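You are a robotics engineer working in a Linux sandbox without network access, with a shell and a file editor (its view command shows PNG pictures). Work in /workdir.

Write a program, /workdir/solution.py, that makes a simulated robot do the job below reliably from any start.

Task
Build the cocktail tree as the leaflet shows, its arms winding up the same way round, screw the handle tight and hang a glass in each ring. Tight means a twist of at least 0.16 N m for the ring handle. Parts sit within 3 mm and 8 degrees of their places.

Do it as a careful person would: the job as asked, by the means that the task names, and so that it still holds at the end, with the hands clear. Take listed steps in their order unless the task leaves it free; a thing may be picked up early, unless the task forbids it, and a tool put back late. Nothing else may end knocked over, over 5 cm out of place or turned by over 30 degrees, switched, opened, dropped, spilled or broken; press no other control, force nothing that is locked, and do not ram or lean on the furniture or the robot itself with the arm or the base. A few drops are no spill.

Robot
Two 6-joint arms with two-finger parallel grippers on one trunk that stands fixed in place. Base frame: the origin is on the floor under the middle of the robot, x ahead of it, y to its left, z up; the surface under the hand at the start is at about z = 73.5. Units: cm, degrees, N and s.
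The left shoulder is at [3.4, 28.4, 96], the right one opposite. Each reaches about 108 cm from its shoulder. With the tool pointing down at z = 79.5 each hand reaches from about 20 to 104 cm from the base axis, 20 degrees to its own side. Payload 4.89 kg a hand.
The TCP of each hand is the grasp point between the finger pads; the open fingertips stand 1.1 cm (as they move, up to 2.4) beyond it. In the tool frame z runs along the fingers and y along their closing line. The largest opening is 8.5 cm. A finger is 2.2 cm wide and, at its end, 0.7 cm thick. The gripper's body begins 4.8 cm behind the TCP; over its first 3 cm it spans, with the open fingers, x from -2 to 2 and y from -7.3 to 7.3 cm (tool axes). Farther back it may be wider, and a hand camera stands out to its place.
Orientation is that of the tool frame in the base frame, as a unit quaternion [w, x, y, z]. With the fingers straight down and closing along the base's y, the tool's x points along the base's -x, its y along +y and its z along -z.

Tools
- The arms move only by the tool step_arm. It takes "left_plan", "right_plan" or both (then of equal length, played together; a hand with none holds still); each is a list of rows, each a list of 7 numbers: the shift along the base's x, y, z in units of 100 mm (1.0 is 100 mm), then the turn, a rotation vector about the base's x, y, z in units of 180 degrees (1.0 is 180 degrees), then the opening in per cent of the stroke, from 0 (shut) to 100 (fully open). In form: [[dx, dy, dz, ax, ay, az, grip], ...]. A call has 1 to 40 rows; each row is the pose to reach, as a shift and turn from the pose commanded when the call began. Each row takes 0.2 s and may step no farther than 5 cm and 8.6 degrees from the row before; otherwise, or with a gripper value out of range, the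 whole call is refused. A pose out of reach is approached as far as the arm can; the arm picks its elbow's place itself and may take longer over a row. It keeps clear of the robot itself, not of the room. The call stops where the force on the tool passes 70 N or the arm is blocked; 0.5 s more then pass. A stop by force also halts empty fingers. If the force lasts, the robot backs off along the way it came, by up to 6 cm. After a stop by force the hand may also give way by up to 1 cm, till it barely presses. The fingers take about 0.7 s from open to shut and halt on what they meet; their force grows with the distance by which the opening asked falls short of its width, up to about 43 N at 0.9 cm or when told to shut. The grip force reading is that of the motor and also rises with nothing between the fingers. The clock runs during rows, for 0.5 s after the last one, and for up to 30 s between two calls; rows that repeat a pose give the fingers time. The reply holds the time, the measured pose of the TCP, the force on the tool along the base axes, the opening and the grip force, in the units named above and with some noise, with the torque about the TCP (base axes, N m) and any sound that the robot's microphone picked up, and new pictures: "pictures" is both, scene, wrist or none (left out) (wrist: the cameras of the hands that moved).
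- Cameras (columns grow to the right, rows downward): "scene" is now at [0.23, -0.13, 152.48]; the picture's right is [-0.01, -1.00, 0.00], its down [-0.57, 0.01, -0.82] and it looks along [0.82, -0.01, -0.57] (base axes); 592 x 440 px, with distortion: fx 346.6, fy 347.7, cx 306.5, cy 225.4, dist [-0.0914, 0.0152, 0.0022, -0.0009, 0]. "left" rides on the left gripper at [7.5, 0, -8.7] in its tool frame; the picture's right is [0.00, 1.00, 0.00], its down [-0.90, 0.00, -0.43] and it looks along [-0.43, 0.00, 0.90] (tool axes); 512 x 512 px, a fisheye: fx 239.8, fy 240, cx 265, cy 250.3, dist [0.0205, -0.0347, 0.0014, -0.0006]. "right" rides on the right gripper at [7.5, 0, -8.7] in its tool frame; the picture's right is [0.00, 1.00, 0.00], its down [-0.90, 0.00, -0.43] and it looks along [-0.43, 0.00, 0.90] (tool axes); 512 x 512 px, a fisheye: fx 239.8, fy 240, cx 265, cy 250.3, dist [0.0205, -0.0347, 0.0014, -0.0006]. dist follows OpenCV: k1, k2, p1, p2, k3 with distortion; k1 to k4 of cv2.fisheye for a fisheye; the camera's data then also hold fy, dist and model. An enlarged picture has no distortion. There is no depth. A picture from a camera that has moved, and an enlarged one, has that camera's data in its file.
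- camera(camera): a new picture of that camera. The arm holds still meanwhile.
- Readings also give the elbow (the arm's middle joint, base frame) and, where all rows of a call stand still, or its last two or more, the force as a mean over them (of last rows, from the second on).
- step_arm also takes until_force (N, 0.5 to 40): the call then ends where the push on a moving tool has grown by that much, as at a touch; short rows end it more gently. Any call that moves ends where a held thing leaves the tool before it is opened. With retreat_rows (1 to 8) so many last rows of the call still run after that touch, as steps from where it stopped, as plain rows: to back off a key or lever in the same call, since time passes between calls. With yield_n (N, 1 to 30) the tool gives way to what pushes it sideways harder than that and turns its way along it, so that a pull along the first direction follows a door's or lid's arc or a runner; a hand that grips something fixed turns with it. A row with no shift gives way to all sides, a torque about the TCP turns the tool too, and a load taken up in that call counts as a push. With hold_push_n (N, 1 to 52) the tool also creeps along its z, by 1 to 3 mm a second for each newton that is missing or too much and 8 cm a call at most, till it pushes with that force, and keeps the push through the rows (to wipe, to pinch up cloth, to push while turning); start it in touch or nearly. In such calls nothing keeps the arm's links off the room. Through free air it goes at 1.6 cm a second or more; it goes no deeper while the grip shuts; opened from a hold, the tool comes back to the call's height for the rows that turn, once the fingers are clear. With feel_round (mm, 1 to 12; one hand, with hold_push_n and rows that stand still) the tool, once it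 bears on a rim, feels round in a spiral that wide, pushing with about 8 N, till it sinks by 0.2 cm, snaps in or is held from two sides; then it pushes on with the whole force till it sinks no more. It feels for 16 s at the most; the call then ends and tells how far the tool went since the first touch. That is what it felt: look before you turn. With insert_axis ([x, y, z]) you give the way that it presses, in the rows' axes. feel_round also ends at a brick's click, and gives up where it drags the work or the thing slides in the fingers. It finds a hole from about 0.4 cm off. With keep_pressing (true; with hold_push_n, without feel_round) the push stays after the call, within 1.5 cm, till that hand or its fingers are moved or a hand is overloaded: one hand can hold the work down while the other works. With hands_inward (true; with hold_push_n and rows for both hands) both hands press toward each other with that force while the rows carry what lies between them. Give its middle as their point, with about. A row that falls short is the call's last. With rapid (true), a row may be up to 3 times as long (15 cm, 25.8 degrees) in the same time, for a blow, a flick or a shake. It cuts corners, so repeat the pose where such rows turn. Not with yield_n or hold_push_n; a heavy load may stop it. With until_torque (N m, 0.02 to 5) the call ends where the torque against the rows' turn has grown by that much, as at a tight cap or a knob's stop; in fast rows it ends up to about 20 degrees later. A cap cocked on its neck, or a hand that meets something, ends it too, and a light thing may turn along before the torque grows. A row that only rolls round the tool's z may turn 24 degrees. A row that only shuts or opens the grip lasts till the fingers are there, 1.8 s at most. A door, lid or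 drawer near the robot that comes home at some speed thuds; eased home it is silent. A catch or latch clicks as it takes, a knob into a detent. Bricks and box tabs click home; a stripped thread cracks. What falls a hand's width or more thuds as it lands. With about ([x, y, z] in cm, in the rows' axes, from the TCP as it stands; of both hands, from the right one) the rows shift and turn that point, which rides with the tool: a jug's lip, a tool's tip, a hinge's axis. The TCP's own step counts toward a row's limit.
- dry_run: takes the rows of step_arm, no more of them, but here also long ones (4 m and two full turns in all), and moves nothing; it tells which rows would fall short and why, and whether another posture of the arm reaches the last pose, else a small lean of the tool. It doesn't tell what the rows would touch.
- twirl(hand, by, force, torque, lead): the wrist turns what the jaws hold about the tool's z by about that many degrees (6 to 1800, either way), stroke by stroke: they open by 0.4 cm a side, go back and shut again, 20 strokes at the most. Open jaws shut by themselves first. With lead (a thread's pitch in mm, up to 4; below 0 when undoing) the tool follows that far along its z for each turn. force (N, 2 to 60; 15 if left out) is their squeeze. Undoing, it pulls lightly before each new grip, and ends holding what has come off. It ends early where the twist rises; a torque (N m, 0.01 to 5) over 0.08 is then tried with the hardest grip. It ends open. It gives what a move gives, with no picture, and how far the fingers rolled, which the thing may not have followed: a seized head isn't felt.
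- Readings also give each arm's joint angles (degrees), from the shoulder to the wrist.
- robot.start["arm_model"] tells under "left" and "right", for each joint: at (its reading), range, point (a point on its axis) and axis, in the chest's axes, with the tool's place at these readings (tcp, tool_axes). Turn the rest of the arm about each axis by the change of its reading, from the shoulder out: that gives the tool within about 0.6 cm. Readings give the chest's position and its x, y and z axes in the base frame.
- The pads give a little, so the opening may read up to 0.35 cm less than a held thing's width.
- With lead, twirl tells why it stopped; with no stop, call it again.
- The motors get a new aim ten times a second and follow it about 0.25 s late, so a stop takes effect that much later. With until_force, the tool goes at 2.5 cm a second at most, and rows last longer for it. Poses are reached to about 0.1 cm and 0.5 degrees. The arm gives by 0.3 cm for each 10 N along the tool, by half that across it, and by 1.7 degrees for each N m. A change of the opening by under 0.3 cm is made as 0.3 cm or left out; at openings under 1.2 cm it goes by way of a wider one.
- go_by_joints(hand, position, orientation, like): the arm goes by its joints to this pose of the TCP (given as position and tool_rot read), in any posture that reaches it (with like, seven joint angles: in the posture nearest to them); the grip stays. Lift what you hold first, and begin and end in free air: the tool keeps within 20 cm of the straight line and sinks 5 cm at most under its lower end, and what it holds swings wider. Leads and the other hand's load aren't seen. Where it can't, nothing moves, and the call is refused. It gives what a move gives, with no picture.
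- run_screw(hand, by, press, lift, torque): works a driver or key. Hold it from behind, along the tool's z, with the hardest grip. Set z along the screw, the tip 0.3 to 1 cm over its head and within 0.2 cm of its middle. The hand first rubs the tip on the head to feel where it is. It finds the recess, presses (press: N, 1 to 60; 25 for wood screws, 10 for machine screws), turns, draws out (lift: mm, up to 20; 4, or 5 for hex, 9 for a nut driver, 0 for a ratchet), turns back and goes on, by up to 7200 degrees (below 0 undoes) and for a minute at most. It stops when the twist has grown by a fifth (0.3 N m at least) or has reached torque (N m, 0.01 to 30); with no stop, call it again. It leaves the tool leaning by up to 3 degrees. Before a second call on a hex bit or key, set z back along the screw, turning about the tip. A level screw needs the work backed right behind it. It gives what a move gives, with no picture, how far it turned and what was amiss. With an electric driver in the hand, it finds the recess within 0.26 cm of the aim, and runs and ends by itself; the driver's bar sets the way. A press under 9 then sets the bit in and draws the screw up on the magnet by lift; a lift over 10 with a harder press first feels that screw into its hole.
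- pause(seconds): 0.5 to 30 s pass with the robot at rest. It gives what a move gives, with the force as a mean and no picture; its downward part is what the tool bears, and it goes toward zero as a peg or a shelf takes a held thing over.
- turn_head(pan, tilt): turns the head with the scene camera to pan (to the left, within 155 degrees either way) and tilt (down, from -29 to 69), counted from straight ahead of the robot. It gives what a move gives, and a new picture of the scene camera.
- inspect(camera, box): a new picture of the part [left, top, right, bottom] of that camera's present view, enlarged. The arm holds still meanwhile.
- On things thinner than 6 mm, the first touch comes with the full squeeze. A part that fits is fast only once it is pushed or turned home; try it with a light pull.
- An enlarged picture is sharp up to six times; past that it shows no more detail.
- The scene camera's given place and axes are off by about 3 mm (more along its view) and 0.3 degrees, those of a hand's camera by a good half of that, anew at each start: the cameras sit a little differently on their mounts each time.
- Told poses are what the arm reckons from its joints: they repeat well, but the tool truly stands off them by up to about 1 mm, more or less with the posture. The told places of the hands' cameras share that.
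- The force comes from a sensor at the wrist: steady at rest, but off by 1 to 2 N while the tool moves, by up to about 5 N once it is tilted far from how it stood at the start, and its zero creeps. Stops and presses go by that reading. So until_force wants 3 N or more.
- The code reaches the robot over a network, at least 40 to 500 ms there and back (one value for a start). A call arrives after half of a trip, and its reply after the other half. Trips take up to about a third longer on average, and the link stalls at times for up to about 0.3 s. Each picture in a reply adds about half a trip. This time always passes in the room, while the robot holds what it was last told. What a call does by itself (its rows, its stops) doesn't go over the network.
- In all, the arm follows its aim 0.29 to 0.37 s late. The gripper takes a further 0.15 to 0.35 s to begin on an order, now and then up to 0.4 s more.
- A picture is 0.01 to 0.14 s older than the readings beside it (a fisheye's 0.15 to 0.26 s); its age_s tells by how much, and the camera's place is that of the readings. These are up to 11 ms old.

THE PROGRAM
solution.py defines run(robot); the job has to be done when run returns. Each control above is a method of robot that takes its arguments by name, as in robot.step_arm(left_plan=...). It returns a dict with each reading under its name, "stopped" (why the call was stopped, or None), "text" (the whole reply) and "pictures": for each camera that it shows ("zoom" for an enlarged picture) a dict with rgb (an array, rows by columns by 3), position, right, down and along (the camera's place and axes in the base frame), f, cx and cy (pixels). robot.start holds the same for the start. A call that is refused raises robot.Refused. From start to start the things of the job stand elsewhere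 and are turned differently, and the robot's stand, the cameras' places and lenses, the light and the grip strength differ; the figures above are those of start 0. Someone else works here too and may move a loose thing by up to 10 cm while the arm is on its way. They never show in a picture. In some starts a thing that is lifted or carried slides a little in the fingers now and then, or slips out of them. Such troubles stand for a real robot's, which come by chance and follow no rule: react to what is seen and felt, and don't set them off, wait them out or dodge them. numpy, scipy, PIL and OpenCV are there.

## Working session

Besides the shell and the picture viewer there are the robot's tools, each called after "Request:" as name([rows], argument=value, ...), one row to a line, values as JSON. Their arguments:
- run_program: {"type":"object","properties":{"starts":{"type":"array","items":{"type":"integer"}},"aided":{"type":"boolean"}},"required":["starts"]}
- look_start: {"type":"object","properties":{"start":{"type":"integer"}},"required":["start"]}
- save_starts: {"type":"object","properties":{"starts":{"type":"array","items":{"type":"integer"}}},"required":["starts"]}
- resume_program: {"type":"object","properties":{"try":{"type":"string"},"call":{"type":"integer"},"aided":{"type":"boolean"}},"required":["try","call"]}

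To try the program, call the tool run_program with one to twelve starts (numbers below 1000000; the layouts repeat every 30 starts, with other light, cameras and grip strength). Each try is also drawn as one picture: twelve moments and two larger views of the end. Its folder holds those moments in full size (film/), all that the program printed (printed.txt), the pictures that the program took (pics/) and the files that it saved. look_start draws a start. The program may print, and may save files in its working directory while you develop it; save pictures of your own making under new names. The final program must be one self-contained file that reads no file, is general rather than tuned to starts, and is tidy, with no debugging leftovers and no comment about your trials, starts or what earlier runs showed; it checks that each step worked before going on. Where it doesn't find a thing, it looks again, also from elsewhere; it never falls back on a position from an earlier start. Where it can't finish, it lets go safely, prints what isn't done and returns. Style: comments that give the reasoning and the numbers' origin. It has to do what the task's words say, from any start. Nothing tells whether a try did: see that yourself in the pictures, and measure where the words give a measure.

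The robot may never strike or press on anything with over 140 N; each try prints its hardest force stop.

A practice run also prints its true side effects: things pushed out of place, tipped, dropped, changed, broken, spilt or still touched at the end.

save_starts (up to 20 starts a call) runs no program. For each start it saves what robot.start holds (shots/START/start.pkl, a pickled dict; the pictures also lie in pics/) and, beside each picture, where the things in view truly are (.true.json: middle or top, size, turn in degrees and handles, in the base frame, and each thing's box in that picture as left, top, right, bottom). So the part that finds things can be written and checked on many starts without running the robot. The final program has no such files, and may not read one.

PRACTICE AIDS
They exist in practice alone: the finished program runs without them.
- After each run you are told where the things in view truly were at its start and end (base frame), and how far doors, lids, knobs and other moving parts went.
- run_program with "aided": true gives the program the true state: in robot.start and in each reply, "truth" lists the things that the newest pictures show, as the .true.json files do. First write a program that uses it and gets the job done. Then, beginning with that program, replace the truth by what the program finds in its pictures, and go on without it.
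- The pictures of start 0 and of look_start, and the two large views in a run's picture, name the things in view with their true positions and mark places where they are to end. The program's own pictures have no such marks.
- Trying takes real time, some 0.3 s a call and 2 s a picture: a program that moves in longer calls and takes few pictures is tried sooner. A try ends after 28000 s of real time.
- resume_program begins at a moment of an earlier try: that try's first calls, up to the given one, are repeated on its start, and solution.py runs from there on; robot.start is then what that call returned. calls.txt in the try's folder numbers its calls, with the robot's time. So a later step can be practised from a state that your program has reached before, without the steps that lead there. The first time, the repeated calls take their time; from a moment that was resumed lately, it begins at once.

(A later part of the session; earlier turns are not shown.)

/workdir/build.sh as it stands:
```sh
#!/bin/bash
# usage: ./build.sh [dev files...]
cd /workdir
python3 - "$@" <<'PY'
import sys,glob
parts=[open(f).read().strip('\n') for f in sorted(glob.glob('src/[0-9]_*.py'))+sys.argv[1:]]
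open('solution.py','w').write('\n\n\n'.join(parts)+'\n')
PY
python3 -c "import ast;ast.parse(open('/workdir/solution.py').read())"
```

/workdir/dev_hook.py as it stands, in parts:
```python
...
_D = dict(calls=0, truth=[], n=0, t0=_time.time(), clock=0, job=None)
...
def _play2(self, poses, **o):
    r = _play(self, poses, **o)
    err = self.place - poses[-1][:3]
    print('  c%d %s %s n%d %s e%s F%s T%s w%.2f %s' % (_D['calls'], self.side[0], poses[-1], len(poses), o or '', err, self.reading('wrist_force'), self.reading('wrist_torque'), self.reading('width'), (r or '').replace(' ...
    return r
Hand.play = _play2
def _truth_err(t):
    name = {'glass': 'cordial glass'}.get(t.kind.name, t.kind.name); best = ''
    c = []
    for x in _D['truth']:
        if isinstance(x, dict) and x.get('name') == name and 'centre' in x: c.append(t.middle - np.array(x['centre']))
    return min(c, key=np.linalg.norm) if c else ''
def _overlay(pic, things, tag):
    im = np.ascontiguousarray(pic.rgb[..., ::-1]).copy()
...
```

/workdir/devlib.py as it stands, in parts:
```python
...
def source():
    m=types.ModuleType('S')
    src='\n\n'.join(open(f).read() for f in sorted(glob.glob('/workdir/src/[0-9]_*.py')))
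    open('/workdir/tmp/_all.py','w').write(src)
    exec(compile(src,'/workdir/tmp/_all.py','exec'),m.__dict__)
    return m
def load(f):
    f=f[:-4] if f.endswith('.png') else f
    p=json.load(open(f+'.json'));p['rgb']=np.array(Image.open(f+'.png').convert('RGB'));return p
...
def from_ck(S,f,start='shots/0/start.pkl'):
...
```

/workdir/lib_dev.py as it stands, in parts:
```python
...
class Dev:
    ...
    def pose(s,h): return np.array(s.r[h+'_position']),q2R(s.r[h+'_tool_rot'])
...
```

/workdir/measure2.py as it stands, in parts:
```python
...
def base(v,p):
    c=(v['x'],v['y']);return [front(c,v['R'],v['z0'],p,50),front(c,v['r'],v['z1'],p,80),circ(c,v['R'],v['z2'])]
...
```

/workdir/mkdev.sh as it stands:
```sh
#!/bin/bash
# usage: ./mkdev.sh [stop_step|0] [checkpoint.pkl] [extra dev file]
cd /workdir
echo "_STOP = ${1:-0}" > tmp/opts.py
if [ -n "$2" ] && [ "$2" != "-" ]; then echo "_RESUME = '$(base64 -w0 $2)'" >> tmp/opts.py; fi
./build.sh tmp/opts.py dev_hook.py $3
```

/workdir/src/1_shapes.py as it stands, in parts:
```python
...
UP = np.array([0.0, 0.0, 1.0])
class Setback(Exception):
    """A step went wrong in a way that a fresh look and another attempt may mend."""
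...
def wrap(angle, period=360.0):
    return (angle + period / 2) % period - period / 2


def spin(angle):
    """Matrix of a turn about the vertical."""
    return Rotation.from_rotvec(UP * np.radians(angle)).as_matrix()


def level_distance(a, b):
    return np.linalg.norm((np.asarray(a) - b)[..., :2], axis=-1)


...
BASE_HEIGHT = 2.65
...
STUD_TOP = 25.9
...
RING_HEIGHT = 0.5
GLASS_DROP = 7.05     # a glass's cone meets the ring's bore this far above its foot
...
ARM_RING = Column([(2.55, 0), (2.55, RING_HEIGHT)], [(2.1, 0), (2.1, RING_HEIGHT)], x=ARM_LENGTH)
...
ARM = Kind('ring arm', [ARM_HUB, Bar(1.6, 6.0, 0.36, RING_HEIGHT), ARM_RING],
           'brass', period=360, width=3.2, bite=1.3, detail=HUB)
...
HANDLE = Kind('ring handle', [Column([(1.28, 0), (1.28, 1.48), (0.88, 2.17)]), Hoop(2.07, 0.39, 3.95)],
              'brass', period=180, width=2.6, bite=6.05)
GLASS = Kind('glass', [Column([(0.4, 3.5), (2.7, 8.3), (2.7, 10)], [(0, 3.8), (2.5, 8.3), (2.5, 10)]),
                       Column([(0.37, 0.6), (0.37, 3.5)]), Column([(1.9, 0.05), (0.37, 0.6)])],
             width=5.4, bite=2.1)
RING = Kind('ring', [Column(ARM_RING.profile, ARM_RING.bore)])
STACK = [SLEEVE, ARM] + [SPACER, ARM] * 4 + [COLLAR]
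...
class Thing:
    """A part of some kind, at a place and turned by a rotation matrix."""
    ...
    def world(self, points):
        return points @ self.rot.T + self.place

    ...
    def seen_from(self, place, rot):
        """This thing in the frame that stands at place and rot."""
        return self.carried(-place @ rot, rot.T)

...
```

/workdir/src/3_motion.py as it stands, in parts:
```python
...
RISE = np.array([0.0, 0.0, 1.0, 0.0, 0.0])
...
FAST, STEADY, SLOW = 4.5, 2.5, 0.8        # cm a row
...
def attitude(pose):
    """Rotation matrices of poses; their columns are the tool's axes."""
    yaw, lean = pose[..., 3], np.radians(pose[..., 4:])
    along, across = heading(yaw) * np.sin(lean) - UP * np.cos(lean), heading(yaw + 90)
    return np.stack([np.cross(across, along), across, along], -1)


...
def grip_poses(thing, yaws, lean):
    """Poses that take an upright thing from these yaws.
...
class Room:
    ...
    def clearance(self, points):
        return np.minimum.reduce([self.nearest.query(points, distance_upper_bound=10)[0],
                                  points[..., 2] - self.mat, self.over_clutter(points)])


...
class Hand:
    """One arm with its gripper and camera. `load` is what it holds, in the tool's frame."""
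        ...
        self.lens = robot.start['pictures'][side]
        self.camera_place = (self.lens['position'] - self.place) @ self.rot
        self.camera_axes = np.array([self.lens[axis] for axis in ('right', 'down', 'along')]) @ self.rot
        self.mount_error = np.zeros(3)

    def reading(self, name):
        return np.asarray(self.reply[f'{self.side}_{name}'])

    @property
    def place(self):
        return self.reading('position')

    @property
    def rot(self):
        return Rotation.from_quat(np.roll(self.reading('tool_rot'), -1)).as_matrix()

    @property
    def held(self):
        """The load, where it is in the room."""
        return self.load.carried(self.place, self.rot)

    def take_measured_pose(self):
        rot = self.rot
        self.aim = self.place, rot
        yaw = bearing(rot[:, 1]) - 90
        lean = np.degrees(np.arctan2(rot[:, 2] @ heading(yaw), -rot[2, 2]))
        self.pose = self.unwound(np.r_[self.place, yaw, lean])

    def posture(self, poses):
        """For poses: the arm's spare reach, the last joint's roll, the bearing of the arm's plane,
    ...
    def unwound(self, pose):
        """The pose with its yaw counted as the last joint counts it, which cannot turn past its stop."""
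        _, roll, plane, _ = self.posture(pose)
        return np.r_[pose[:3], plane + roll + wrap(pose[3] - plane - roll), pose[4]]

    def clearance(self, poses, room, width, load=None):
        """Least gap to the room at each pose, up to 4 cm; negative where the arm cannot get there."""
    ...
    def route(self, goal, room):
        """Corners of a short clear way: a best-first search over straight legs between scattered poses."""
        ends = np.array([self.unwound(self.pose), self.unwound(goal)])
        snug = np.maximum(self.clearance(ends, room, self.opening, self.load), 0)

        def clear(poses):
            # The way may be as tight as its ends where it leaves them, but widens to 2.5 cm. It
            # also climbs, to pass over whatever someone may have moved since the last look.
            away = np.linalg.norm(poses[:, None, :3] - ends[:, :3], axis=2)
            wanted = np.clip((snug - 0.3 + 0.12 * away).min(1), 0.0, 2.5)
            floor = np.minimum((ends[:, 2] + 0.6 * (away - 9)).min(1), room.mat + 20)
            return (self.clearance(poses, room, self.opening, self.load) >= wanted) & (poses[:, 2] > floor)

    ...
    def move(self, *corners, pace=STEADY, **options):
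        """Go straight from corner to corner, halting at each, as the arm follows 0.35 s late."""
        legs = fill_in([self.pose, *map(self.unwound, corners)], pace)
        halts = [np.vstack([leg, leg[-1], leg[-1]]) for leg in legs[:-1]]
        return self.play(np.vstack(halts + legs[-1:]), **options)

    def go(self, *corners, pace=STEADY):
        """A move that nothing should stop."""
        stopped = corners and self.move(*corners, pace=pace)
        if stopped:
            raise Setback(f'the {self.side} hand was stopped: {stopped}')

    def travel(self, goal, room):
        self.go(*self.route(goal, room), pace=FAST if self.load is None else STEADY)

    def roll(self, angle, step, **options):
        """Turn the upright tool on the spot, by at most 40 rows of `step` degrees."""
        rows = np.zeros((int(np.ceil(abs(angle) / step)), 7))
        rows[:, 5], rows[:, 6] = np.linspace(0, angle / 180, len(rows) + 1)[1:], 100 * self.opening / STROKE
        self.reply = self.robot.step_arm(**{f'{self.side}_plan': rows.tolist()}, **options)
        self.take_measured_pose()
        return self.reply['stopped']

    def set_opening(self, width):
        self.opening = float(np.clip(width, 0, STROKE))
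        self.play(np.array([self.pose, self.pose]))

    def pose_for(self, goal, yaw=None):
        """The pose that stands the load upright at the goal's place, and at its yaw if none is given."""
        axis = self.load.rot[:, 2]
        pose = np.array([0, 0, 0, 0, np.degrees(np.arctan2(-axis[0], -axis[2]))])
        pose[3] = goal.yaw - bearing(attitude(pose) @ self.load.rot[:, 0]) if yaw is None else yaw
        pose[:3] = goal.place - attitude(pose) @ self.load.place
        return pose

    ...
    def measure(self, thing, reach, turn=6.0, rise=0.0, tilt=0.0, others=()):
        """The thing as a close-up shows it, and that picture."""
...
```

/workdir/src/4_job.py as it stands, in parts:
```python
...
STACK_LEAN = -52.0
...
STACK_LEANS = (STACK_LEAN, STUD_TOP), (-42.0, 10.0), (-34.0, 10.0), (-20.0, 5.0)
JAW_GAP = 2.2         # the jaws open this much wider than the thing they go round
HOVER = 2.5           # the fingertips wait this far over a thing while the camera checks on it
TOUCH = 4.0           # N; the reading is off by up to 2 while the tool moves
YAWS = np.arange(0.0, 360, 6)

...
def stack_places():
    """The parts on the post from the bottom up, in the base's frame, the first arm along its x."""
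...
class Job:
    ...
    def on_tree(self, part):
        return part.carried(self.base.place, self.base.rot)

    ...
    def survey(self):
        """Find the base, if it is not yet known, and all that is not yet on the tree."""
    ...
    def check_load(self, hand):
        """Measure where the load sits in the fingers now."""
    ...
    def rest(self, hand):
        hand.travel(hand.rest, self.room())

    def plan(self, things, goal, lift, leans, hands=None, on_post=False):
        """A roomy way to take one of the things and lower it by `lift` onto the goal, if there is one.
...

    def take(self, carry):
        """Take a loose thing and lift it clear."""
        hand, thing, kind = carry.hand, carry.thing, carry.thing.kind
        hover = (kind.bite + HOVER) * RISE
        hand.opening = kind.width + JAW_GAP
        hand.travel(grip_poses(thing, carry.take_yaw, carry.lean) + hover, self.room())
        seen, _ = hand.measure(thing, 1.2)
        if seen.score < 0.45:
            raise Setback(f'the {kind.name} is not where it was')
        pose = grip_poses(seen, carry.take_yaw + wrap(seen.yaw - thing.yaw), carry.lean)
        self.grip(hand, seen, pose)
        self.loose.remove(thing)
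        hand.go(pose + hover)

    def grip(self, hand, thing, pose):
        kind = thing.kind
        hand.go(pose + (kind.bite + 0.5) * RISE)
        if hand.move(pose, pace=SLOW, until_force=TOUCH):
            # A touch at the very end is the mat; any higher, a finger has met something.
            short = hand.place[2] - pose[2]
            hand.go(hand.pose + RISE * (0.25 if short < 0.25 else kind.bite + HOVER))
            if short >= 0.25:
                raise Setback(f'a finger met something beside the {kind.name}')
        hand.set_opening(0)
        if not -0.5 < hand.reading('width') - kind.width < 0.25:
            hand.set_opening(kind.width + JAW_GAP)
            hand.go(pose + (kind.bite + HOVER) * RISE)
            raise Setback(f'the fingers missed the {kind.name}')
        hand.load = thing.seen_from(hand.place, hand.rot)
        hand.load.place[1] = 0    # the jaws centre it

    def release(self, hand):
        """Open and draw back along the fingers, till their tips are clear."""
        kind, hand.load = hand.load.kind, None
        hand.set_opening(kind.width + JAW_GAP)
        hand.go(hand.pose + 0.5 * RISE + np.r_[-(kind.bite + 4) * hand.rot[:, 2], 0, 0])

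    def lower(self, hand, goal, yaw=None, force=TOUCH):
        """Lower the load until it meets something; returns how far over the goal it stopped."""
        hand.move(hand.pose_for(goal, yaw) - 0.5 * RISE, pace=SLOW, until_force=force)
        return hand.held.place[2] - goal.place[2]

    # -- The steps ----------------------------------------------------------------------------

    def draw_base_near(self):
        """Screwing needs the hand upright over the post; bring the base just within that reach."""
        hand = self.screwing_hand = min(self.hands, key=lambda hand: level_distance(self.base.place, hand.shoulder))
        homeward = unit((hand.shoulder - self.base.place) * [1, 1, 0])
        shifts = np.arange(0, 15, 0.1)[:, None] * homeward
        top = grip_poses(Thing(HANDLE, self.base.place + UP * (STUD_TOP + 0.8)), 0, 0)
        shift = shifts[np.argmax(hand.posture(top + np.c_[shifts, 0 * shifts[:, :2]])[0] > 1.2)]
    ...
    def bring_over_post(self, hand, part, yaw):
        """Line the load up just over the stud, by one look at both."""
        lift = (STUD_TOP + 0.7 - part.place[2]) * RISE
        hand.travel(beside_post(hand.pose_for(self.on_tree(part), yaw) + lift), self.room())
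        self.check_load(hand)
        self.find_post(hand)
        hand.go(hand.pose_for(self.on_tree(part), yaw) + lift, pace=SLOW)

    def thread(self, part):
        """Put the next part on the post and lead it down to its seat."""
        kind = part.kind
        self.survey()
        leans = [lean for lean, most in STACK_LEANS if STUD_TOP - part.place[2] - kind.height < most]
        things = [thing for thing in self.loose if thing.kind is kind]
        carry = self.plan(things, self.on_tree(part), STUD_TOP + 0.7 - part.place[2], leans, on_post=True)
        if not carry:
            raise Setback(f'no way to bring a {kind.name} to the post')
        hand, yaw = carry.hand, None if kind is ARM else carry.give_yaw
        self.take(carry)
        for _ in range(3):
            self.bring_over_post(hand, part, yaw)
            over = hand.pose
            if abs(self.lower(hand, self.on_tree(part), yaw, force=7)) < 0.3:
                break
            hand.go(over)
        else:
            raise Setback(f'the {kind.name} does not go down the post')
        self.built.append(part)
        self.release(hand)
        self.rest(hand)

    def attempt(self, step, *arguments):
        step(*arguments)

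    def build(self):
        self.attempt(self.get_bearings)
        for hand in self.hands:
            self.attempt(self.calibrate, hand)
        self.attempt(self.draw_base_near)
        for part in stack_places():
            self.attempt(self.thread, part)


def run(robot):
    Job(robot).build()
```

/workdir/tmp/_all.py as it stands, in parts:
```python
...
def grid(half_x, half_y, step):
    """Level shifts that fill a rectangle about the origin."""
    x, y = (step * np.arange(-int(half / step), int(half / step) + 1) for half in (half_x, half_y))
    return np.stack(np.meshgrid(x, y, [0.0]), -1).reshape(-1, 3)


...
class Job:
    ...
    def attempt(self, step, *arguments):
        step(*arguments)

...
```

Request:
resume_program(try="016_start0", call=317)

```text
start 0: the program ran to its end; ended at 785 s after 33 calls; force stops 0; side effects: none; picture: runs/017_start0/film.png
truly, at the start (base frame, cm): long sleeve middle [90.3, -4.5, 78.1], turned -90.0 degrees; ring arm middle [90.8, 27.2, 75.4], turned 90.0 degrees; cordial glass middle [90.8, -18.0, 79.4], turned -90.0 degrees; short spacer middle [82.8, -4.0, 74.9], turned -90.0 degrees; ring arm middle [81.8, 27.2, 75.4], turned 90.0 degrees; cordial glass middle [90.8, -28.0, 79.4], turned -90.0 degrees; short spacer middle [75.8, -4.0, 74.9], turned -90.0 degrees; ring arm middle [72.8, 27.2, 75.4], turned 90.0 degrees; cordial glass middle [81.3, -18.5, 79.4], turned -90.0 degrees; short spacer middle [75.8, -10.5, 74.9], turned -90.0 degrees; ring arm middle [87.8, 42.2, 75.4], turned 90.0 degrees; cordial glass middle [81.3, -28.5, 79.4], turned -90.0 degrees; short spacer middle [82.8, -10.5, 74.9], turned -90.0 degrees; ring arm middle [78.8, 42.2, 75.4], turned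 90.0 degrees; cordial glass middle [72.3, -23.0, 79.4], turned -90.0 degrees; top collar middle [90.3, -11.0, 74.8], turned -90.0 degrees
truly, at the end (base frame, cm): long sleeve middle [83.6, 10.5, 80.8], turned -81.0 degrees; ring arm middle [81.2, 14.6, 97.5], turned 119.0 degrees; cordial glass middle [90.8, -18.0, 79.4], turned -90.0 degrees; short spacer middle [83.5, 10.5, 93.0], turned -83.0 degrees; ring arm middle [86.6, 14.1, 94.5], turned 49.0 degrees; cordial glass middle [90.8, -28.0, 79.4], turned -90.0 degrees; short spacer middle [83.5, 10.5, 87.0], turned -83.0 degrees; ring arm middle [79.0, 9.2, 85.5], turned -164.0 degrees; cordial glass middle [81.3, -18.5, 79.4], turned -90.0 degrees; short spacer middle [83.5, 10.5, 90.0], turned -79.0 degrees; ring arm middle [87.9, 8.7, 91.5], turned -23.0 degrees; cordial glass middle [81.3, -28.5, 79.4], turned -90.0 degrees; short spacer middle [83.5, 10.5, 96.0], turned -86.0 degrees; ring arm middle [83.3, 5.8, 88.5], turned -93.0 degrees; cordial glass middle [72.3, -23.0, 79.4], turned -90.0 degrees; top collar middle [83.5, 10.4, 98.9], turned 8.0 degrees
STEP 17 strokes   [call 263, clock 0, real 508]
start z 101.91 yaw 76.9 [ 0.7 -0.4  0.4] -0.01
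pre z 101.85 yaw -7.9 [ 0.8 -2.7 15.9] 0.07
+2 z 101.85 yaw -10.1 [ 0.9 -2.3 14.5] 0.07
+2 z 101.85 yaw -11.9 [ 0.6 -2.2 14.1] 0.06
+2 z 101.84 yaw -14.1 [ 1.1 -2.5 14.1] 0.07
+2 z 101.84 yaw -15.7 [ 0.3  0.1 14. ] 0.12
+2 z 101.83 yaw -17.8 [ 0.8 -2.4 14.1] 0.12
+2 z 101.83 yaw -19.9 [ 0.6 -2.4 13.7] 0.14
+2 z 101.83 yaw -22.0 [ 0.1 -2.7 13.3] 0.14
+2 z 101.82 yaw -23.9 [ 1.2 -2.6 14.1] 0.13
+2 z 101.81 yaw -25.9 [ 0.2 -0.2 13.8] 0.13
+2 z 101.81 yaw -28.0 [ 0.2 -0.6 14.2] 0.16
+2 z 101.81 yaw -29.8 [ 0.7 -0.4 14. ] 0.17
+2 z 101.80 yaw -31.7 [ 1.5 -2.3 13.8] 0.18
+2 z 101.78 yaw -33.7 [ 0.6 -2.7 13.4] 0.2
+2 z 101.78 yaw -35.5 [ 0.4 -0.6 14.1] 0.18
+2 z 101.74 yaw -37.9 [ 1.  0. 13.] 0.16
+2 z 101.72 yaw -39.9 [ 0.  -0.3 11.6] 0.13
+2 z 101.69 yaw -41.9 [ 0.9  0.  11.5] 0.08
+2 z 101.67 yaw -43.7 [ 0.9 -0.6 11.6] 0.12
+2 z 101.67 yaw -45.5 [ 0.7 -0.8 12.2] 0.29
+2 z 101.67 yaw -47.6 [ 0.8 -0.9 12.2] 0.28
+2 z 101.67 yaw -49.7 [ 1.5 -0.6 12.1] 0.19
+2 z 101.67 yaw -51.6 [ 1.6 -0.2 12.1] 0.32
+2 z 101.67 yaw -53.5 [ 1.7 -3.8 12.2] 0.3
+2 z 101.67 yaw -55.4 [ 1.3 -2.8 12.3] 0.33
+2 z 101.67 yaw -57.3 [ 2.6 -3.2 11.8] 0.34
+2 z 101.67 yaw -59.3 [ 2.1 -3.1 12.9] 0.33
+2 z 101.67 yaw -61.8 [ 1.3 -3.1 12.8] 0.34
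+2 z 101.67 yaw -63.2 [ 2.7 -2.9 12. ] 0.39
+2 z 101.66 yaw -65.5 [ 3.  -3.9 12.3] 0.37
+2 z 101.66 yaw -67.3 [ 3.1 -3.3 12.3] 0.42
rest z 101.66 yaw -67.3 [ 2.9 -3.4 12.2] 0.37
  c296 l [ 83.58  10.41 101.66 -67.32   0.38] n2  e[ 0.02  0.17 -0.63] F[ 0.7 -0.2  0.2] T[ 0.02  0.07 -0.03] w6.65 
open z 101.66 yaw -67.3 [ 0.7 -0.2  0.2] -0.03
END calls 296 clock 785 real 751
```

```bash
cd /workdir && cat > tmp/exp.py <<'EOF'
def screw_handle(self): pass
def strokes(self):
    hand = self.screwing_hand
    hand.take_measured_pose(); hand.opening = 6.6
    hand.go(np.r_[83.64, 10.5, 102.25, hand.pose[3], 0]); hand.set_opening(0)
    def show(tag): print(tag, 'z %.2f yaw %.1f' % tuple(hand.pose[2:4]), hand.reading('wrist_force'), hand.reading('wrist_torque'))
    show('start')
    hand.roll(-70, 5); show('pre')
    for i in range(18):
        hand.roll(-5, 2); show('+5')
        if hand.reading('wrist_torque')[2] > 0.45: break
    for i in range(2): hand.reply = self.robot.pause(seconds=1); show('rest')
    for i in range(6): hand.roll(3, 2); show('-3')
    hand.set_opening(6.6); show('open')
Job.screw_handle = screw_handle; Job.strokes = strokes
_b = Job.build
def build(self):
    _b(self)
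    self.attempt(self.screw_handle)
    self.attempt(self.strokes)
Job.build = build
EOF
./mkdev.sh 0 runs/014_start0/ck_263.pkl tmp/exp.py
```

```text
(no output)
```

Request:
resume_program(try="016_start0", call=316)

```text
start 0: the program ran to its end; ended at 784 s after 30 calls; force stops 0; side effects: none; picture: runs/018_start0/film.png
truly, at the start (base frame, cm): long sleeve middle [90.3, -4.5, 78.1], turned -90.0 degrees; ring arm middle [90.8, 27.2, 75.4], turned 90.0 degrees; cordial glass middle [90.8, -18.0, 79.4], turned -90.0 degrees; short spacer middle [82.8, -4.0, 74.9], turned -90.0 degrees; ring arm middle [81.8, 27.2, 75.4], turned 90.0 degrees; cordial glass middle [90.8, -28.0, 79.4], turned -90.0 degrees; short spacer middle [75.8, -4.0, 74.9], turned -90.0 degrees; ring arm middle [72.8, 27.2, 75.4], turned 90.0 degrees; cordial glass middle [81.3, -18.5, 79.4], turned -90.0 degrees; short spacer middle [75.8, -10.5, 74.9], turned -90.0 degrees; ring arm middle [87.8, 42.2, 75.4], turned 90.0 degrees; cordial glass middle [81.3, -28.5, 79.4], turned -90.0 degrees; short spacer middle [82.8, -10.5, 74.9], turned -90.0 degrees; ring arm middle [78.8, 42.2, 75.4], turned 90.0 degrees; cordial glass middle [72.3, -23.0, 79.4], turned -90.0 degrees; top collar middle [90.3, -11.0, 74.8], turned -90.0 degrees
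truly, at the end (base frame, cm): long sleeve middle [83.7, 10.6, 80.8], turned -83.0 degrees; ring arm middle [81.3, 14.7, 97.5], turned 120.0 degrees; cordial glass middle [90.8, -18.0, 79.4], turned -90.0 degrees; short spacer middle [83.6, 10.6, 93.0], turned -84.0 degrees; ring arm middle [86.8, 14.2, 94.5], turned 49.0 degrees; cordial glass middle [90.8, -28.0, 79.4], turned -90.0 degrees; short spacer middle [83.6, 10.7, 87.0], turned -85.0 degrees; ring arm middle [79.1, 9.5, 85.5], turned -166.0 degrees; cordial glass middle [81.3, -18.5, 79.4], turned -90.0 degrees; short spacer middle [83.6, 10.6, 90.0], turned -80.0 degrees; ring arm middle [88.0, 8.8, 91.5], turned -24.0 degrees; cordial glass middle [81.3, -28.5, 79.4], turned -90.0 degrees; short spacer middle [83.6, 10.7, 96.0], turned -86.0 degrees; ring arm middle [83.3, 6.0, 88.5], turned -94.0 degrees; cordial glass middle [72.3, -23.0, 79.4], turned -90.0 degrees; top collar middle [83.6, 10.6, 98.9], turned 11.0 degrees
STEP 17 strokes   [call 263, clock 0, real 573]
  c264 l [ 83.64  10.5  102.25  77.09   0.  ] n1  e[0.03 0.   0.  ] F[ 0.4 -0.4  0.3] T[ 0.06  0.04 -0.03] w6.65 
  c265 l [ 83.64  10.5  102.25  77.09   0.  ] n2  e[-0.07  0.01 -0.03] F[-3.   0.   0.3] T[ 0.08  0.1  -0.02] w2.59 
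start z 102.25 yaw 77.1 [-3.   0.   0.3] [ 0.08  0.1  -0.02]
pre z 102.20 yaw 6.8 [-2.7 -0.2  0.6] [0.02 0.11 0.04]
+5 z 102.19 yaw 2.1 [-1.6 -0.9  0.3] [0.09 0.08 0.04]
+5 z 102.19 yaw -2.9 [-2.6  1.5  0.6] [0.27 0.15 0.07]
+5 z 102.20 yaw -8.0 [-1.4  2.1  0.7] [0.   0.09 0.11]
+5 z 102.20 yaw -13.0 [-1.2  2.5  0.6] [-0.03  0.1   0.12]
+5 z 102.19 yaw -17.9 [-1.1  2.1  0.7] [0.02 0.11 0.12]
+5 z 102.19 yaw -22.8 [-1.2  1.8  0.3] [0.06 0.12 0.13]
+5 z 102.19 yaw -27.8 [-1.2  1.7  0.2] [0.08 0.11 0.14]
+5 z 102.19 yaw -32.9 [-1.2  2.4  0.6] [-0.02  0.1   0.16]
+5 z 102.18 yaw -37.7 [-1.4  1.8  0.7] [0.06 0.09 0.17]
+5 z 102.18 yaw -42.6 [-0.7  2.1 -0.2] [0.05 0.14 0.25]
+5 z 102.18 yaw -47.6 [-1.   1.5  0.4] [0.1  0.05 0.23]
+5 z 102.17 yaw -52.7 [ 0.6  2.4 -0.1] [0.06 0.21 0.22]
+5 z 102.17 yaw -57.8 [ 1.6 -0.2  0.4] [0.02 0.15 0.21]
+5 z 102.17 yaw -62.8 [ 1.5 -0.8  0. ] [0.12 0.18 0.1 ]
+5 z 102.17 yaw -67.8 [ 0.4 -0.1  0. ] [-0.04  0.1   0.1 ]
+5 z 102.19 yaw -72.8 [-0.3 -1.3 -0.4] [0.1  0.05 0.22]
+5 z 102.20 yaw -77.8 [-0.1 -0.6 -0.2] [0.05 0.11 0.27]
+5 z 102.20 yaw -82.6 [-0.3 -0.9 -0.1] [0.05 0.1  0.28]
rest z 102.20 yaw -82.6 [-0.2 -0.7 -0.3] [0.07 0.11 0.2 ]
rest z 102.20 yaw -82.6 [-0.3 -0.3 -0.1] [0.03 0.08 0.15]
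-3 z 102.20 yaw -80.8 [ 0.4 -0.2  0.2] [ 0.07  0.08 -0.23]
-3 z 102.20 yaw -77.5 [ 0.3 -0.2 -0.1] [ 0.07  0.07 -0.22]
-3 z 102.20 yaw -74.6 [ 0.3  0.  -0.2] [ 0.04  0.07 -0.19]
-3 z 102.20 yaw -71.6 [0.4 0.3 0.2] [-0.01  0.08 -0.21]
-3 z 102.21 yaw -68.5 [ 0.3 -0.2 -0.6] [ 0.08  0.08 -0.21]
-3 z 102.21 yaw -65.7 [0.8 0.3 0.1] [ 0.03  0.16 -0.2 ]
  c293 l [ 83.71  10.49 102.21 -65.66  -0.1 ] n2  e[-0.09 -0.01  0.01] F[ 1.  -0.5  0.1] T[ 0.08  0.11 -0.01] w6.55 
open z 102.21 yaw -65.7 [ 1.  -0.5  0.1] [ 0.08  0.11 -0.01]
END calls 293 clock 784 real 775
```

```bash
cd /workdir && python3 - <<'EOF'
s=open('tmp/exp.py').read()
a=s.index("    hand.roll(-70, 5)");b=s.index("Job.screw_handle")
s=s[:a]+'''    hand.roll(-70, 5); show('pre')
    for i in range(17):
        hand.roll(-10, 2.5); show('+10')
    hand.set_opening(6.6); show('open')
    hand.load = None
    hand.measure(Thing(HANDLE, [*self.base.place[:2], 99.2], spin(hand.pose[3])), 0.5, 20, rise=0.3)
'''+s[b:]
open('tmp/exp.py','w').write(s)
EOF
./mkdev.sh 0 runs/014_start0/ck_263.pkl tmp/exp.py
```

```text
(no output)
```

Request:
resume_program(try="016_start0", call=316)

```text
start 0: the program ran to its end; ended at 777 s after 22 calls; force stops 0; side effects: none; picture: runs/019_start0/film.png
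truly, at the start (base frame, cm): long sleeve middle [90.3, -4.5, 78.1], turned -90.0 degrees; ring arm middle [90.8, 27.2, 75.4], turned 90.0 degrees; cordial glass middle [90.8, -18.0, 79.4], turned -90.0 degrees; short spacer middle [82.8, -4.0, 74.9], turned -90.0 degrees; ring arm middle [81.8, 27.2, 75.4], turned 90.0 degrees; cordial glass middle [90.8, -28.0, 79.4], turned -90.0 degrees; short spacer middle [75.8, -4.0, 74.9], turned -90.0 degrees; ring arm middle [72.8, 27.2, 75.4], turned 90.0 degrees; cordial glass middle [81.3, -18.5, 79.4], turned -90.0 degrees; short spacer middle [75.8, -10.5, 74.9], turned -90.0 degrees; ring arm middle [87.8, 42.2, 75.4], turned 90.0 degrees; cordial glass middle [81.3, -28.5, 79.4], turned -90.0 degrees; short spacer middle [82.8, -10.5, 74.9], turned -90.0 degrees; ring arm middle [78.8, 42.2, 75.4], turned 90.0 degrees; cordial glass middle [72.3, -23.0, 79.4], turned -90.0 degrees; top collar middle [90.3, -11.0, 74.8], turned -90.0 degrees
truly, at the end (base frame, cm): long sleeve middle [83.7, 10.5, 80.8], turned -113.0 degrees; ring arm middle [83.7, 15.2, 97.5], turned 91.0 degrees; cordial glass middle [90.8, -18.0, 79.4], turned -90.0 degrees; short spacer middle [83.7, 10.5, 93.0], turned -114.0 degrees; ring arm middle [88.2, 12.0, 94.5], turned 19.0 degrees; cordial glass middle [90.8, -28.0, 79.4], turned -90.0 degrees; short spacer middle [83.7, 10.6, 87.0], turned -115.0 degrees; ring arm middle [79.2, 11.8, 85.5], turned 164.0 degrees; cordial glass middle [81.3, -18.5, 79.4], turned -90.0 degrees; short spacer middle [83.7, 10.5, 90.0], turned -110.0 degrees; ring arm middle [86.5, 6.7, 91.5], turned -54.0 degrees; cordial glass middle [81.3, -28.5, 79.4], turned -90.0 degrees; short spacer middle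 [83.7, 10.6, 96.0], turned -116.0 degrees; ring arm middle [81.1, 6.6, 88.5], turned -124.0 degrees; cordial glass middle [72.3, -23.0, 79.4], turned -90.0 degrees; top collar middle [83.7, 10.5, 98.9], turned -19.0 degrees
STEP 17 strokes   [call 263, clock 0, real 1]
  c264 l [ 83.64  10.5  102.25  77.09   0.  ] n1  e[0.03 0.   0.  ] F[ 0.4 -0.5  0.1] T[ 0.06  0.04 -0.03] w6.65 
  c265 l [ 83.64  10.5  102.25  77.09   0.  ] n2  e[-0.07  0.01 -0.03] F[-3.1  0.1  0.4] T[ 0.08  0.07 -0.02] w2.59 
start z 102.25 yaw 77.1 [-3.1  0.1  0.4] [ 0.08  0.07 -0.02]
pre z 102.20 yaw 6.8 [-1.7 -1.1  0.7] [0.1  0.25 0.04]
+10 z 102.19 yaw -3.1 [-2.1 -0.6  0.4] [0.03 0.08 0.09]
+10 z 102.19 yaw -12.9 [-1.7 -0.8  0.3] [0.07 0.12 0.12]
+10 z 102.20 yaw -23.0 [-0.3 -0.7  0.2] [0.09 0.07 0.04]
+10 z 102.19 yaw -32.9 [ 0.5 -0.6  0.4] [0.07 0.08 0.06]
+10 z 102.19 yaw -42.8 [ 1.  -0.8  0. ] [-0.05  0.17  0.13]
+10 z 102.19 yaw -52.7 [ 0.8 -1.   0.4] [0.1  0.11 0.15]
+10 z 102.18 yaw -62.7 [0.6 0.4 0.6] [0.04 0.06 0.2 ]
+10 z 102.18 yaw -72.6 [ 0.8 -0.6  0.4] [0.08 0.12 0.23]
+10 z 102.18 yaw -82.9 [-2.3  1.3  0.6] [0.02 0.07 0.12]
+10 z 102.17 yaw -92.8 [ 0.4 -0.5  0.5] [0.07 0.06 0.27]
+10 z 102.16 yaw -102.7 [0.1 2.  0.1] [0.08 0.05 0.37]
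+10 z 102.19 yaw -112.8 [ 0.1 -0.1 -2.2] [0.04 0.13 0.27]
+10 z 102.21 yaw -123.0 [ 1.5 -0.7 -1.5] [0.14 0.   0.15]
+10 z 102.17 yaw -132.5 [ 1.  -0.7 -2.3] [0.03 0.09 0.21]
+10 z 102.18 yaw -142.4 [ 0.7  0.  -0.6] [0.   0.02 0.27]
+10 z 102.18 yaw -152.2 [ 0.2  0.1 -0.2] [0.01 0.06 0.4 ]
+10 z 102.19 yaw -162.8 [1.1 0.9 0.2] [0.   0.11 0.26]
  c284 l [  83.67   10.48  102.19 -162.75    0.19] n2  e[-0.01  0.    0.04] F[ 0.8 -0.5  0.4] T[0.08 0.08 0.01] w6.65 
open z 102.19 yaw -162.8 [ 0.8 -0.5  0.4] [0.08 0.08 0.01]
  c285 SEE ring handle [83.81 10.53 99.18] yaw -152.1 tilt 0.0 score 0.50 moved [ 0.21  0.01 -0.02] 10.7 truth-err 
END calls 285 clock 777 real 192
```

```bash
cd /workdir
python3 - <<'EOF'
p='src/1_shapes.py';s=open(p).read()
s=s.replace("width=2.6, bite=6.05","width=2.6, bite=5.85")
open(p,'w').write(s)

p='src/3_motion.py';s=open(p).read()
s=s.replace('''    def take_measured_pose(self):''','''    @property
    def width(self):
        return self.load.kind.width if self.load else self.opening

    @property
    def grips(self):
        """Whether the fingers are held apart by the load; they may read 0.35 under its width."""
        return -0.45 < self.reading('width') - self.load.kind.width < 0.25

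    def take_measured_pose(self):''')
s=s.replace("self.clearance(ends, room, self.opening, self.load)","self.clearance(ends, room, self.width, self.load)").replace("self.clearance(poses, room, self.opening, self.load)","self.clearance(poses, room, self.width, self.load)")
open(p,'w').write(s)

p='src/4_job.py';s=open(p).read()
a=s.index("    def take(self, carry):")
s=s[:a]+'''    def take(self, carry):
        """Take a loose thing and lift it clear."""
        hand, thing, kind = carry.hand, carry.thing, carry.thing.kind
        hover = (kind.bite + HOVER) * RISE
        hand.opening = kind.width + JAW_GAP
        hand.travel(grip_poses(thing, carry.take_yaw, carry.lean) + hover, self.room())
        seen, _ = hand.measure(thing, 1.2)
        if seen.score < 0.45:
            raise Setback(f'the {kind.name} is not where it was')
        pose = grip_poses(seen, carry.take_yaw + wrap(seen.yaw - thing.yaw), carry.lean)
        self.grip(hand, seen, pose)
        self.loose.remove(thing)
        hand.go(pose + hover)

    def grip(self, hand, thing, pose):
        kind = thing.kind
        hand.go(pose + (kind.bite + 0.5) * RISE)
        if hand.move(pose, pace=SLOW, until_force=TOUCH):
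            # A touch at the very end is the mat; any higher, a finger has met something.
            short = hand.place[2] - pose[2]
            hand.go(hand.pose + RISE * (0.25 if short < 0.25 else kind.bite + HOVER))
            if short >= 0.25:
                raise Setback(f'a finger met something beside the {kind.name}')
        # Glass gets about 30 N rather than the full 43.
        hand.set_opening(kind.width - 0.6 if kind is GLASS else 0)
        hand.load, hand.source = thing.seen_from(hand.place, hand.rot), (thing, pose[3])
        hand.load.place[1] = 0    # the jaws centre it
        if not hand.grips:
            self.release(hand)
            raise Setback(f'the fingers missed the {kind.name}')

    def release(self, hand):
        """Open and draw back along the fingers, till their tips are clear."""
        kind, hand.load = hand.load.kind, None
        hand.set_opening(kind.width + JAW_GAP)
        hand.go(hand.pose + 0.5 * RISE + np.r_[-(kind.bite + 4) * hand.rot[:, 2], 0, 0])

    def lower(self, hand, goal, yaw=None, force=TOUCH):
        """Lower the load until it meets something; returns how far over the goal it stopped."""
        hand.move(hand.pose_for(goal, yaw) - 0.5 * RISE, pace=SLOW, until_force=force)
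        return hand.held.place[2] - goal.place[2]

    def put_down(self, hand, spot, yaw):
        """Stand the load on the mat."""
        hand.travel(hand.pose_for(spot, yaw) + (spot.kind.bite + HOVER) * RISE, self.room())
        self.lower(hand, spot, yaw)
        self.release(hand)
        self.loose.append(spot)

    def relay(self, things, goal, lift, leans, hands, on_post):
        """Move one of the things to a free spot from which it can be brought to the goal."""
        kind, room = goal.kind, self.room()
        low, high = self.area
        # The kit's own extent, 4 cm inside the area, is sure to be on the mat.
        places = np.r_[(low + high) / 2, self.mat] + grid(*((high - low) / 2 - 7), 5.0)
        spots = [Thing(kind, place, spin(turn)) for place in places for turn in np.arange(0, kind.period or 1, 60)]
        spots.sort(key=lambda spot: level_distance(spot.place, 0) - 3 * room.clearance(spot.skin + UP * 5).min())
        for spot in [spot for spot in spots if room.nearest.query(spot.skin)[0].min() > 3][:60]:
            onward = self.plan([spot], goal, lift, leans, hands, on_post)
            carry = onward and onward.gap > 1 and self.plan(things, spot, kind.bite + HOVER, TABLE_LEANS[kind is GLASS])
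            if carry:
                self.take(carry)
                self.put_down(carry.hand, spot, None if kind is ARM else carry.give_yaw)
                self.rest(carry.hand)
                return
        raise Setback(f'no hand can bring a {kind.name} to its place')

    def fetch(self, goal, lift, leans, hands=None, on_post=False):
        """Find a thing of the goal's kind and take it in a grip that can lower it onto the goal."""
        for _ in range(3):
            self.survey()
            things = [thing for thing in self.loose if thing.kind is goal.kind]
            if not things:
                raise Setback(f'no {goal.kind.name} is to be seen')
            carry = self.plan(things, goal, lift, leans, hands, on_post)
            if carry:
                self.take(carry)
                return carry
            self.relay(things, goal, lift, leans, hands, on_post)
        raise Setback(f'the {goal.kind.name} stays out of reach')

'''+s[s.index("    # -- The steps ---"):]
a=s.index("    def thread(self, part):")
s=s[:a]+'''    def thread(self, part):
        """Put the next part on the post and lead it down to its seat."""
        kind, seat = part.kind, self.on_tree(part)
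        leans = [lean for lean, most in STACK_LEANS if STUD_TOP - part.place[2] - kind.height < most]
        carry = self.fetch(seat, STUD_TOP + 0.7 - part.place[2], leans, on_post=True)
        hand, yaw = carry.hand, None if kind is ARM else carry.give_yaw
        for _ in range(3):
            self.bring_over_post(hand, part, yaw)
            over = hand.pose
            if abs(self.lower(hand, self.on_tree(part), yaw, force=7)) < 0.3:
                break
            hand.go(over)
        else:
            raise Setback(f'the {kind.name} does not go down the post')
        self.built.append(part)
        self.release(hand)
        self.rest(hand)

    def start_handle(self):
        """Stand the handle on the stud and turn it till the thread holds it."""
        part = Thing(HANDLE, UP * STACK_TOP)
        hand = self.fetch(self.on_tree(part), STUD_TOP + 0.7 - STACK_TOP, [0], [self.screwing_hand], True).hand
        yaw = hand.posture(grip_poses(self.on_tree(part), 0, 0))[2] + 160
        for _ in range(3):
            self.bring_over_post(hand, part, yaw)
            over, hanging = hand.pose, hand.reading('wrist_force')[2]
            self.lower(hand, self.on_tree(part), yaw, force=5)
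            # The arm gives 0.03 cm a newton: a push of 6 N for the first turn, then a light pull.
            hand.go(hand.pose - 0.2 * RISE)
            for _ in range(2):
                hand.roll(-135, 5, about=(hand.held.place - hand.place).tolist())
            hand.go(hand.pose + 0.35 * RISE)
            if hand.reading('wrist_force')[2] < hanging - 2.5:
                break
            hand.go(hand.pose + RISE, over)
        else:
            raise Setback('the handle does not catch the thread')
        self.built.append(Thing(HANDLE, UP * (hand.held.place[2] - self.mat), spin(hand.pose[3] - self.base.yaw)))
        hand.load = None
        hand.set_opening(RING_CLEARED)

    def turn_handle(self, angle, step, torque):
        """One grip and clockwise turn of the handle. Tells whether the twist grew to `torque`."""
        hand, handle = self.screwing_hand, self.on_tree(self.built[-1])
        pose = grip_poses(handle, handle.yaw, 0)
        plane = hand.posture(pose)[2]
        # The ring looks the same after half a turn; this choice leaves the wrist room for the stroke.
        middle = plane + angle / 2 - 20 * (angle < 180)
        pose[3] = middle + wrap(pose[3] - middle, 180)
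        if level_distance(hand.place, pose[:3]) > 1:
            hand.opening = RING_CLEARED
            hand.travel(pose, self.room())
        hand.take_measured_pose()
        hand.go(pose)
        hand.set_opening(0)
        if abs(hand.reading('width') - HANDLE.width) > 0.4:
            hand.set_opening(RING_CLEARED)
            raise Setback('the fingers missed the handle')
        height = hand.place[2]
        stopped = hand.roll(-angle, step, until_torque=torque)
        # The handle draws the hand down with it.
        self.built[-1] = Thing(HANDLE, self.built[-1].place + UP * (hand.place[2] - height),
                               spin(hand.pose[3] - self.base.yaw))
        hand.set_opening(RING_CLEARED)
        return bool(stopped) and 'torque' in stopped

    def tighten_handle(self):
        # It has 0.85 cm to go, at 0.08 cm a half turn.
        for _ in range(16):
            if self.turn_handle(180, 5, SEATING_TWIST):
                break
        else:
            raise Setback('the handle does not come tight')
        self.turn_handle(40, 2, FINAL_TWIST)
        self.screwing_hand.take_measured_pose()
        self.rest(self.screwing_hand)

    def hang_glass(self, arm):
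        """Pass a glass's foot through the arm's ring and lower it till its bowl rests there."""
        ring = self.on_tree(Thing(RING, arm.world(ARM_RING.centre)))
        drop, lift = UP * (RING_HEIGHT - GLASS_DROP), GLASS_DROP + 1.5
        carry = self.fetch(Thing(GLASS, ring.place + drop), lift, TABLE_LEANS[True])
        hand, yaw = carry.hand, carry.give_yaw
        for _ in range(3):
            hand.travel(hand.pose_for(Thing(GLASS, ring.place + drop), yaw) + lift * RISE, self.room())
            self.check_load(hand)
            ring, _ = hand.measure(ring, 1.2)
            if ring.score < 0.4:
                raise Setback('the ring is not where it was')
            goal = Thing(GLASS, ring.place + drop)
            over = hand.pose_for(goal, yaw) + lift * RISE
            hand.go(over, pace=SLOW)
            if abs(self.lower(hand, goal, yaw)) < 0.45:
                break
            hand.go(over, pace=SLOW)
        else:
            raise Setback('the glass does not go into its ring')
        self.built.append(goal.seen_from(self.base.place, self.base.rot))
        self.release(hand)
        hand.measure(goal, 0.7, rise=0.3, tilt=5)
        self.rest(hand)

    # -- The whole ----------------------------------------------------------------------------

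    def clear_hands(self):
        """Put back what a hand still holds, and bring both to rest."""
        for hand in self.hands:
            if hand.load and not hand.grips:
                print(f'the {hand.load.kind.name} has slipped out of the fingers')
                hand.load, hand.opening = None, hand.load.kind.width + JAW_GAP
            if hand.load:
                self.put_down(hand, *hand.source)
            if np.abs(hand.pose - hand.rest).max() > 1:
                self.rest(hand)

    def attempt(self, step, *arguments):
        """Do a step; after a setback clear the hands and begin it anew."""
        for count in range(ATTEMPTS):
            try:
                if count:
                    self.clear_hands()
                return step(*arguments)
            except Setback as setback:
                print(f'setback: {setback}')
        raise Setback('giving up')

    def build(self):
        self.attempt(self.get_bearings)
        for hand in self.hands:
            self.attempt(self.calibrate, hand)
        self.attempt(self.draw_base_near)
        for part in stack_places():
            self.attempt(self.thread, part)
        self.attempt(self.start_handle)
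        self.attempt(self.tighten_handle)
        # From the lowest ring up, so that no glass stands over the ring being filled.
        for arm in [part for part in self.built if part.kind is ARM]:
            self.attempt(self.hang_glass, arm)


def run(robot):
    Job(robot).build()
'''
s=s.replace('''YAWS = np.arange''','''TABLE_LEANS = (0.0, -20.0, -34.0, STACK_LEAN), (0.0, 15.0, 30.0, 45.0)
RING_CLEARED = 6.8    # open so wide, the fingers turn freely round the handle's ring of 4.9
SEATING_TWIST, FINAL_TWIST = 0.2, 0.3
STACK_TOP = BASE_HEIGHT + sum(kind.height for kind in STACK)
ATTEMPTS = 4
YAWS = np.arange''')
open(p,'w').write(s)
s=open('dev_hook.py').read()
s=s.replace("Hand.play = _play2\n","""Hand.play = _play2
_roll = Hand.roll
def _roll2(self, angle, step, **o):
    r = _roll(self, angle, step, **o)
    print('  c%d SCREW %d -> %s F%s T%s %s' % (_D['calls'], angle, self.pose, self.reading('wrist_force'), self.reading('wrist_torque'), (r or '')[:70]))
    return r
Hand.roll = _roll2
""")
s=s.replace("w%.2f %s' % (_D['calls'], self.side[0]","w%.2f/%.0f %s' % (_D['calls'], self.side[0]").replace("self.reading('width'), (r or '')","self.reading('width'), self.reading('grasp_force'), (r or '')")
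open('dev_hook.py','w').write(s)
EOF
cat > tmp/t4.py <<'EOF'
import sys;sys.path.insert(0,'.')
from devlib import *
import time
np.set_printoptions(precision=1,suppress=True,linewidth=170)
S=source();J=from_ck(S,'runs/014_start0/ck_263.pkl');T=S.Thing
for h in J.hands: h.load=None;h.pose=h.rest
J.built.append(T(S.HANDLE,S.UP*S.STACK_TOP));print(S.STACK_TOP,[t.kind.name for t in J.loose])
for turn in (0,-4):
 J.base.rot=S.spin(turn)@J.base.rot;loose=list(J.loose);built=list(J.built)
 for arm in [p for p in J.built if p.kind is S.ARM]:
    ring=J.on_tree(T(S.RING,arm.world(S.ARM_RING.centre)));goal=T(S.GLASS,ring.place+S.UP*(0.5-S.GLASS_DROP));lift=S.GLASS_DROP+1.5
    t0=time.time();c=J.plan(J.loose,goal,lift,S.TABLE_LEANS[True])
    if not c:
        print('none',goal.place);J.loose.pop()
    else:
        h=c.hand;print(goal.place,'gap %.2f'%c.gap,h.side,c.thing.place,c.lean,'take %.0f give %.0f'%(S.wrap(c.take_yaw),S.wrap(c.give_yaw)),'%.1fs'%(time.time()-t0))
        h.pose=h.rest;h.opening=7.6;h.load=None
        p=S.grip_poses(c.thing,c.take_yaw,c.lean);hv=p+(2.1+2.5)*S.RISE
        print('   ',*h.route(hv,J.room()));h.pose=hv;h.load=c.thing.seen_from(p[:3],S.attitude(p));J.loose.remove(c.thing)
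        print('   ',*h.route(h.pose_for(goal,c.give_yaw)+lift*S.RISE,J.room()),'%.1fs'%(time.time()-t0))
    J.built.append(goal.seen_from(J.base.place,J.base.rot))
 J.loose,J.built=loose,built
EOF
python3 tmp/t4.py
```

```text
24.95 ['glass', 'glass', 'glass', 'glass', 'glass']
[75.5  7.9 78.1] gap 1.86 right [ 91.4 -28.2  74.5] 15.0 take -48 give 12 2.3s
    [ 75.8 -23.6 103.7 -34.7   5.6] [ 91.4 -28.2  89.2 -48.   15. ]
    [ 89.7 -27.   97.6 -50.5  12.4] [73.1  5.4 97.7 10.  16.3] [75.4  7.9 96.8 12.  15. ] 6.8s
[83.6  2.  81.1] gap 1.99 right [ 91.3 -18.1  74.5] 15.0 take -48 give 48 1.2s
    [ 81.1 -26.6 103.9 -31.4   6.7] [ 91.2 -18.   89.2 -48.   15. ]
    [ 85.9  -2.7 102.   27.5  21.8] [83.5  2.  99.8 48.  15. ] 1.4s
[91.7  7.8 84.1] gap 0.87 right [ 81.7 -28.8  74.5] 45.0 take -66 give 78 0.4s
    [ 75.  -28.5 105.6 -61.2  27. ] [ 81.5 -28.2  89.2 -66.   45. ]
    [ 88.  -23.3  96.5 -43.3  64.5] [ 91.7   0.8 103.8  41.6  51.3] [ 91.5   7.2 102.7  78.   45. ] 2.8s
[88.6 17.4 87.1] gap 1.82 left [ 81.7 -18.6  74.5] 30.0 take -60 give -90 0.2s
    [ 79.7 -15.1  92.5 -58.5  23.3] [ 81.6 -18.4  89.3 -60.   30. ]Traceback (most recent call last):
  File "/workdir/tmp/t4.py", line 20, in <module>
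    print('   ',*h.route(h.pose_for(goal,c.give_yaw)+lift*S.RISE,J.room()),'%.1fs'%(time.time()-t0))
                 ~~~~~~~^^^^^^^^^^^^^^^^^^^^^^^^^^^^^^^^^^^^^^^^^^^^^^^^^^
  File "/workdir/tmp/_all.py", line 774, in route
    raise Setback(f'the {self.side} hand finds no clear way')
S.Setback: the left hand finds no clear way
```

```bash
cd /workdir && cat > tmp/t5.py <<'EOF'
import sys;sys.path.insert(0,'.')
from devlib import *
import time
np.set_printoptions(precision=1,suppress=True,linewidth=190)
S=source();J=from_ck(S,'runs/014_start0/ck_263.pkl');T=S.Thing
for h in J.hands: h.load=None;h.pose=h.rest
J.built.append(T(S.HANDLE,S.UP*S.STACK_TOP))
arms=[p for p in J.built if p.kind is S.ARM]
def goal_of(arm):
    ring=J.on_tree(T(S.RING,arm.world(S.ARM_RING.centre)));return T(S.GLASS,ring.place+S.UP*(0.5-S.GLASS_DROP))
lift=S.GLASS_DROP+1.5
for a in arms[:3]: J.built.append(goal_of(a).seen_from(J.base.place,J.base.rot))
J.loose=[t for t in J.loose if t.place[0]<85 and t.place[1]>-25]
goal=goal_of(arms[3]);c=J.plan(J.loose,goal,lift,S.TABLE_LEANS[True]);h=c.hand
p=S.grip_poses(c.thing,c.take_yaw,c.lean);hv=p+(2.1+2.5)*S.RISE
h.pose=hv;h.load=c.thing.seen_from(p[:3],S.attitude(p));J.loose.remove(c.thing)
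g=h.unwound(h.pose_for(goal,c.give_yaw)+lift*S.RISE);hv=h.unwound(hv);room=J.room()
print(hv,g)
for e in (hv,g):
    ps=e+np.arange(0,16,2.)[:,None]*S.RISE
    print(h.clearance(ps,room,5.4,h.load),h.posture(ps)[0])
ps=g+np.arange(0,24,2.)[:,None]*np.array([-0.3,1,0,0,0]);print(h.clearance(ps,room,5.4,h.load),h.posture(ps)[0])
ps=hv+np.arange(0,30,2.)[:,None]*np.array([-1,0,0.5,0,0]);print(h.clearance(ps,room,5.4,h.load),h.posture(ps)[0])
EOF
python3 tmp/t5.py
```

```text
[ 81.6 -18.4  89.3 -60.   30. ] [ 88.6  17.6 105.8 -90.   30. ]
[2.2 2.8 3.9 4.  4.  4.  4.  4. ] [5.5 5.2 4.8 4.5 4.  3.5 3.  2.4]
[ 1.7  3.6  4.   4.  -9.  -9.  -9.  -9. ] [ 2.9  2.1  1.3  0.4 -0.5 -1.5 -2.5 -3.5]
[1.7 1.6 1.6 2.4 4.  4.  4.  4.  4.  4.  4.  4. ] [2.9 3.7 4.4 5.  5.6 6.2 6.7 7.2 7.6 7.9 8.2 8.5]
[2.2 4.  3.1 1.2 0.5 0.5 1.3 2.7 4.  4.  4.  4.  4.  4.  4. ] [ 5.5  6.9  8.4  9.8 11.1 12.5 13.7 15.  16.2 17.3 18.4 19.4 20.3 21.2 22.1]
```

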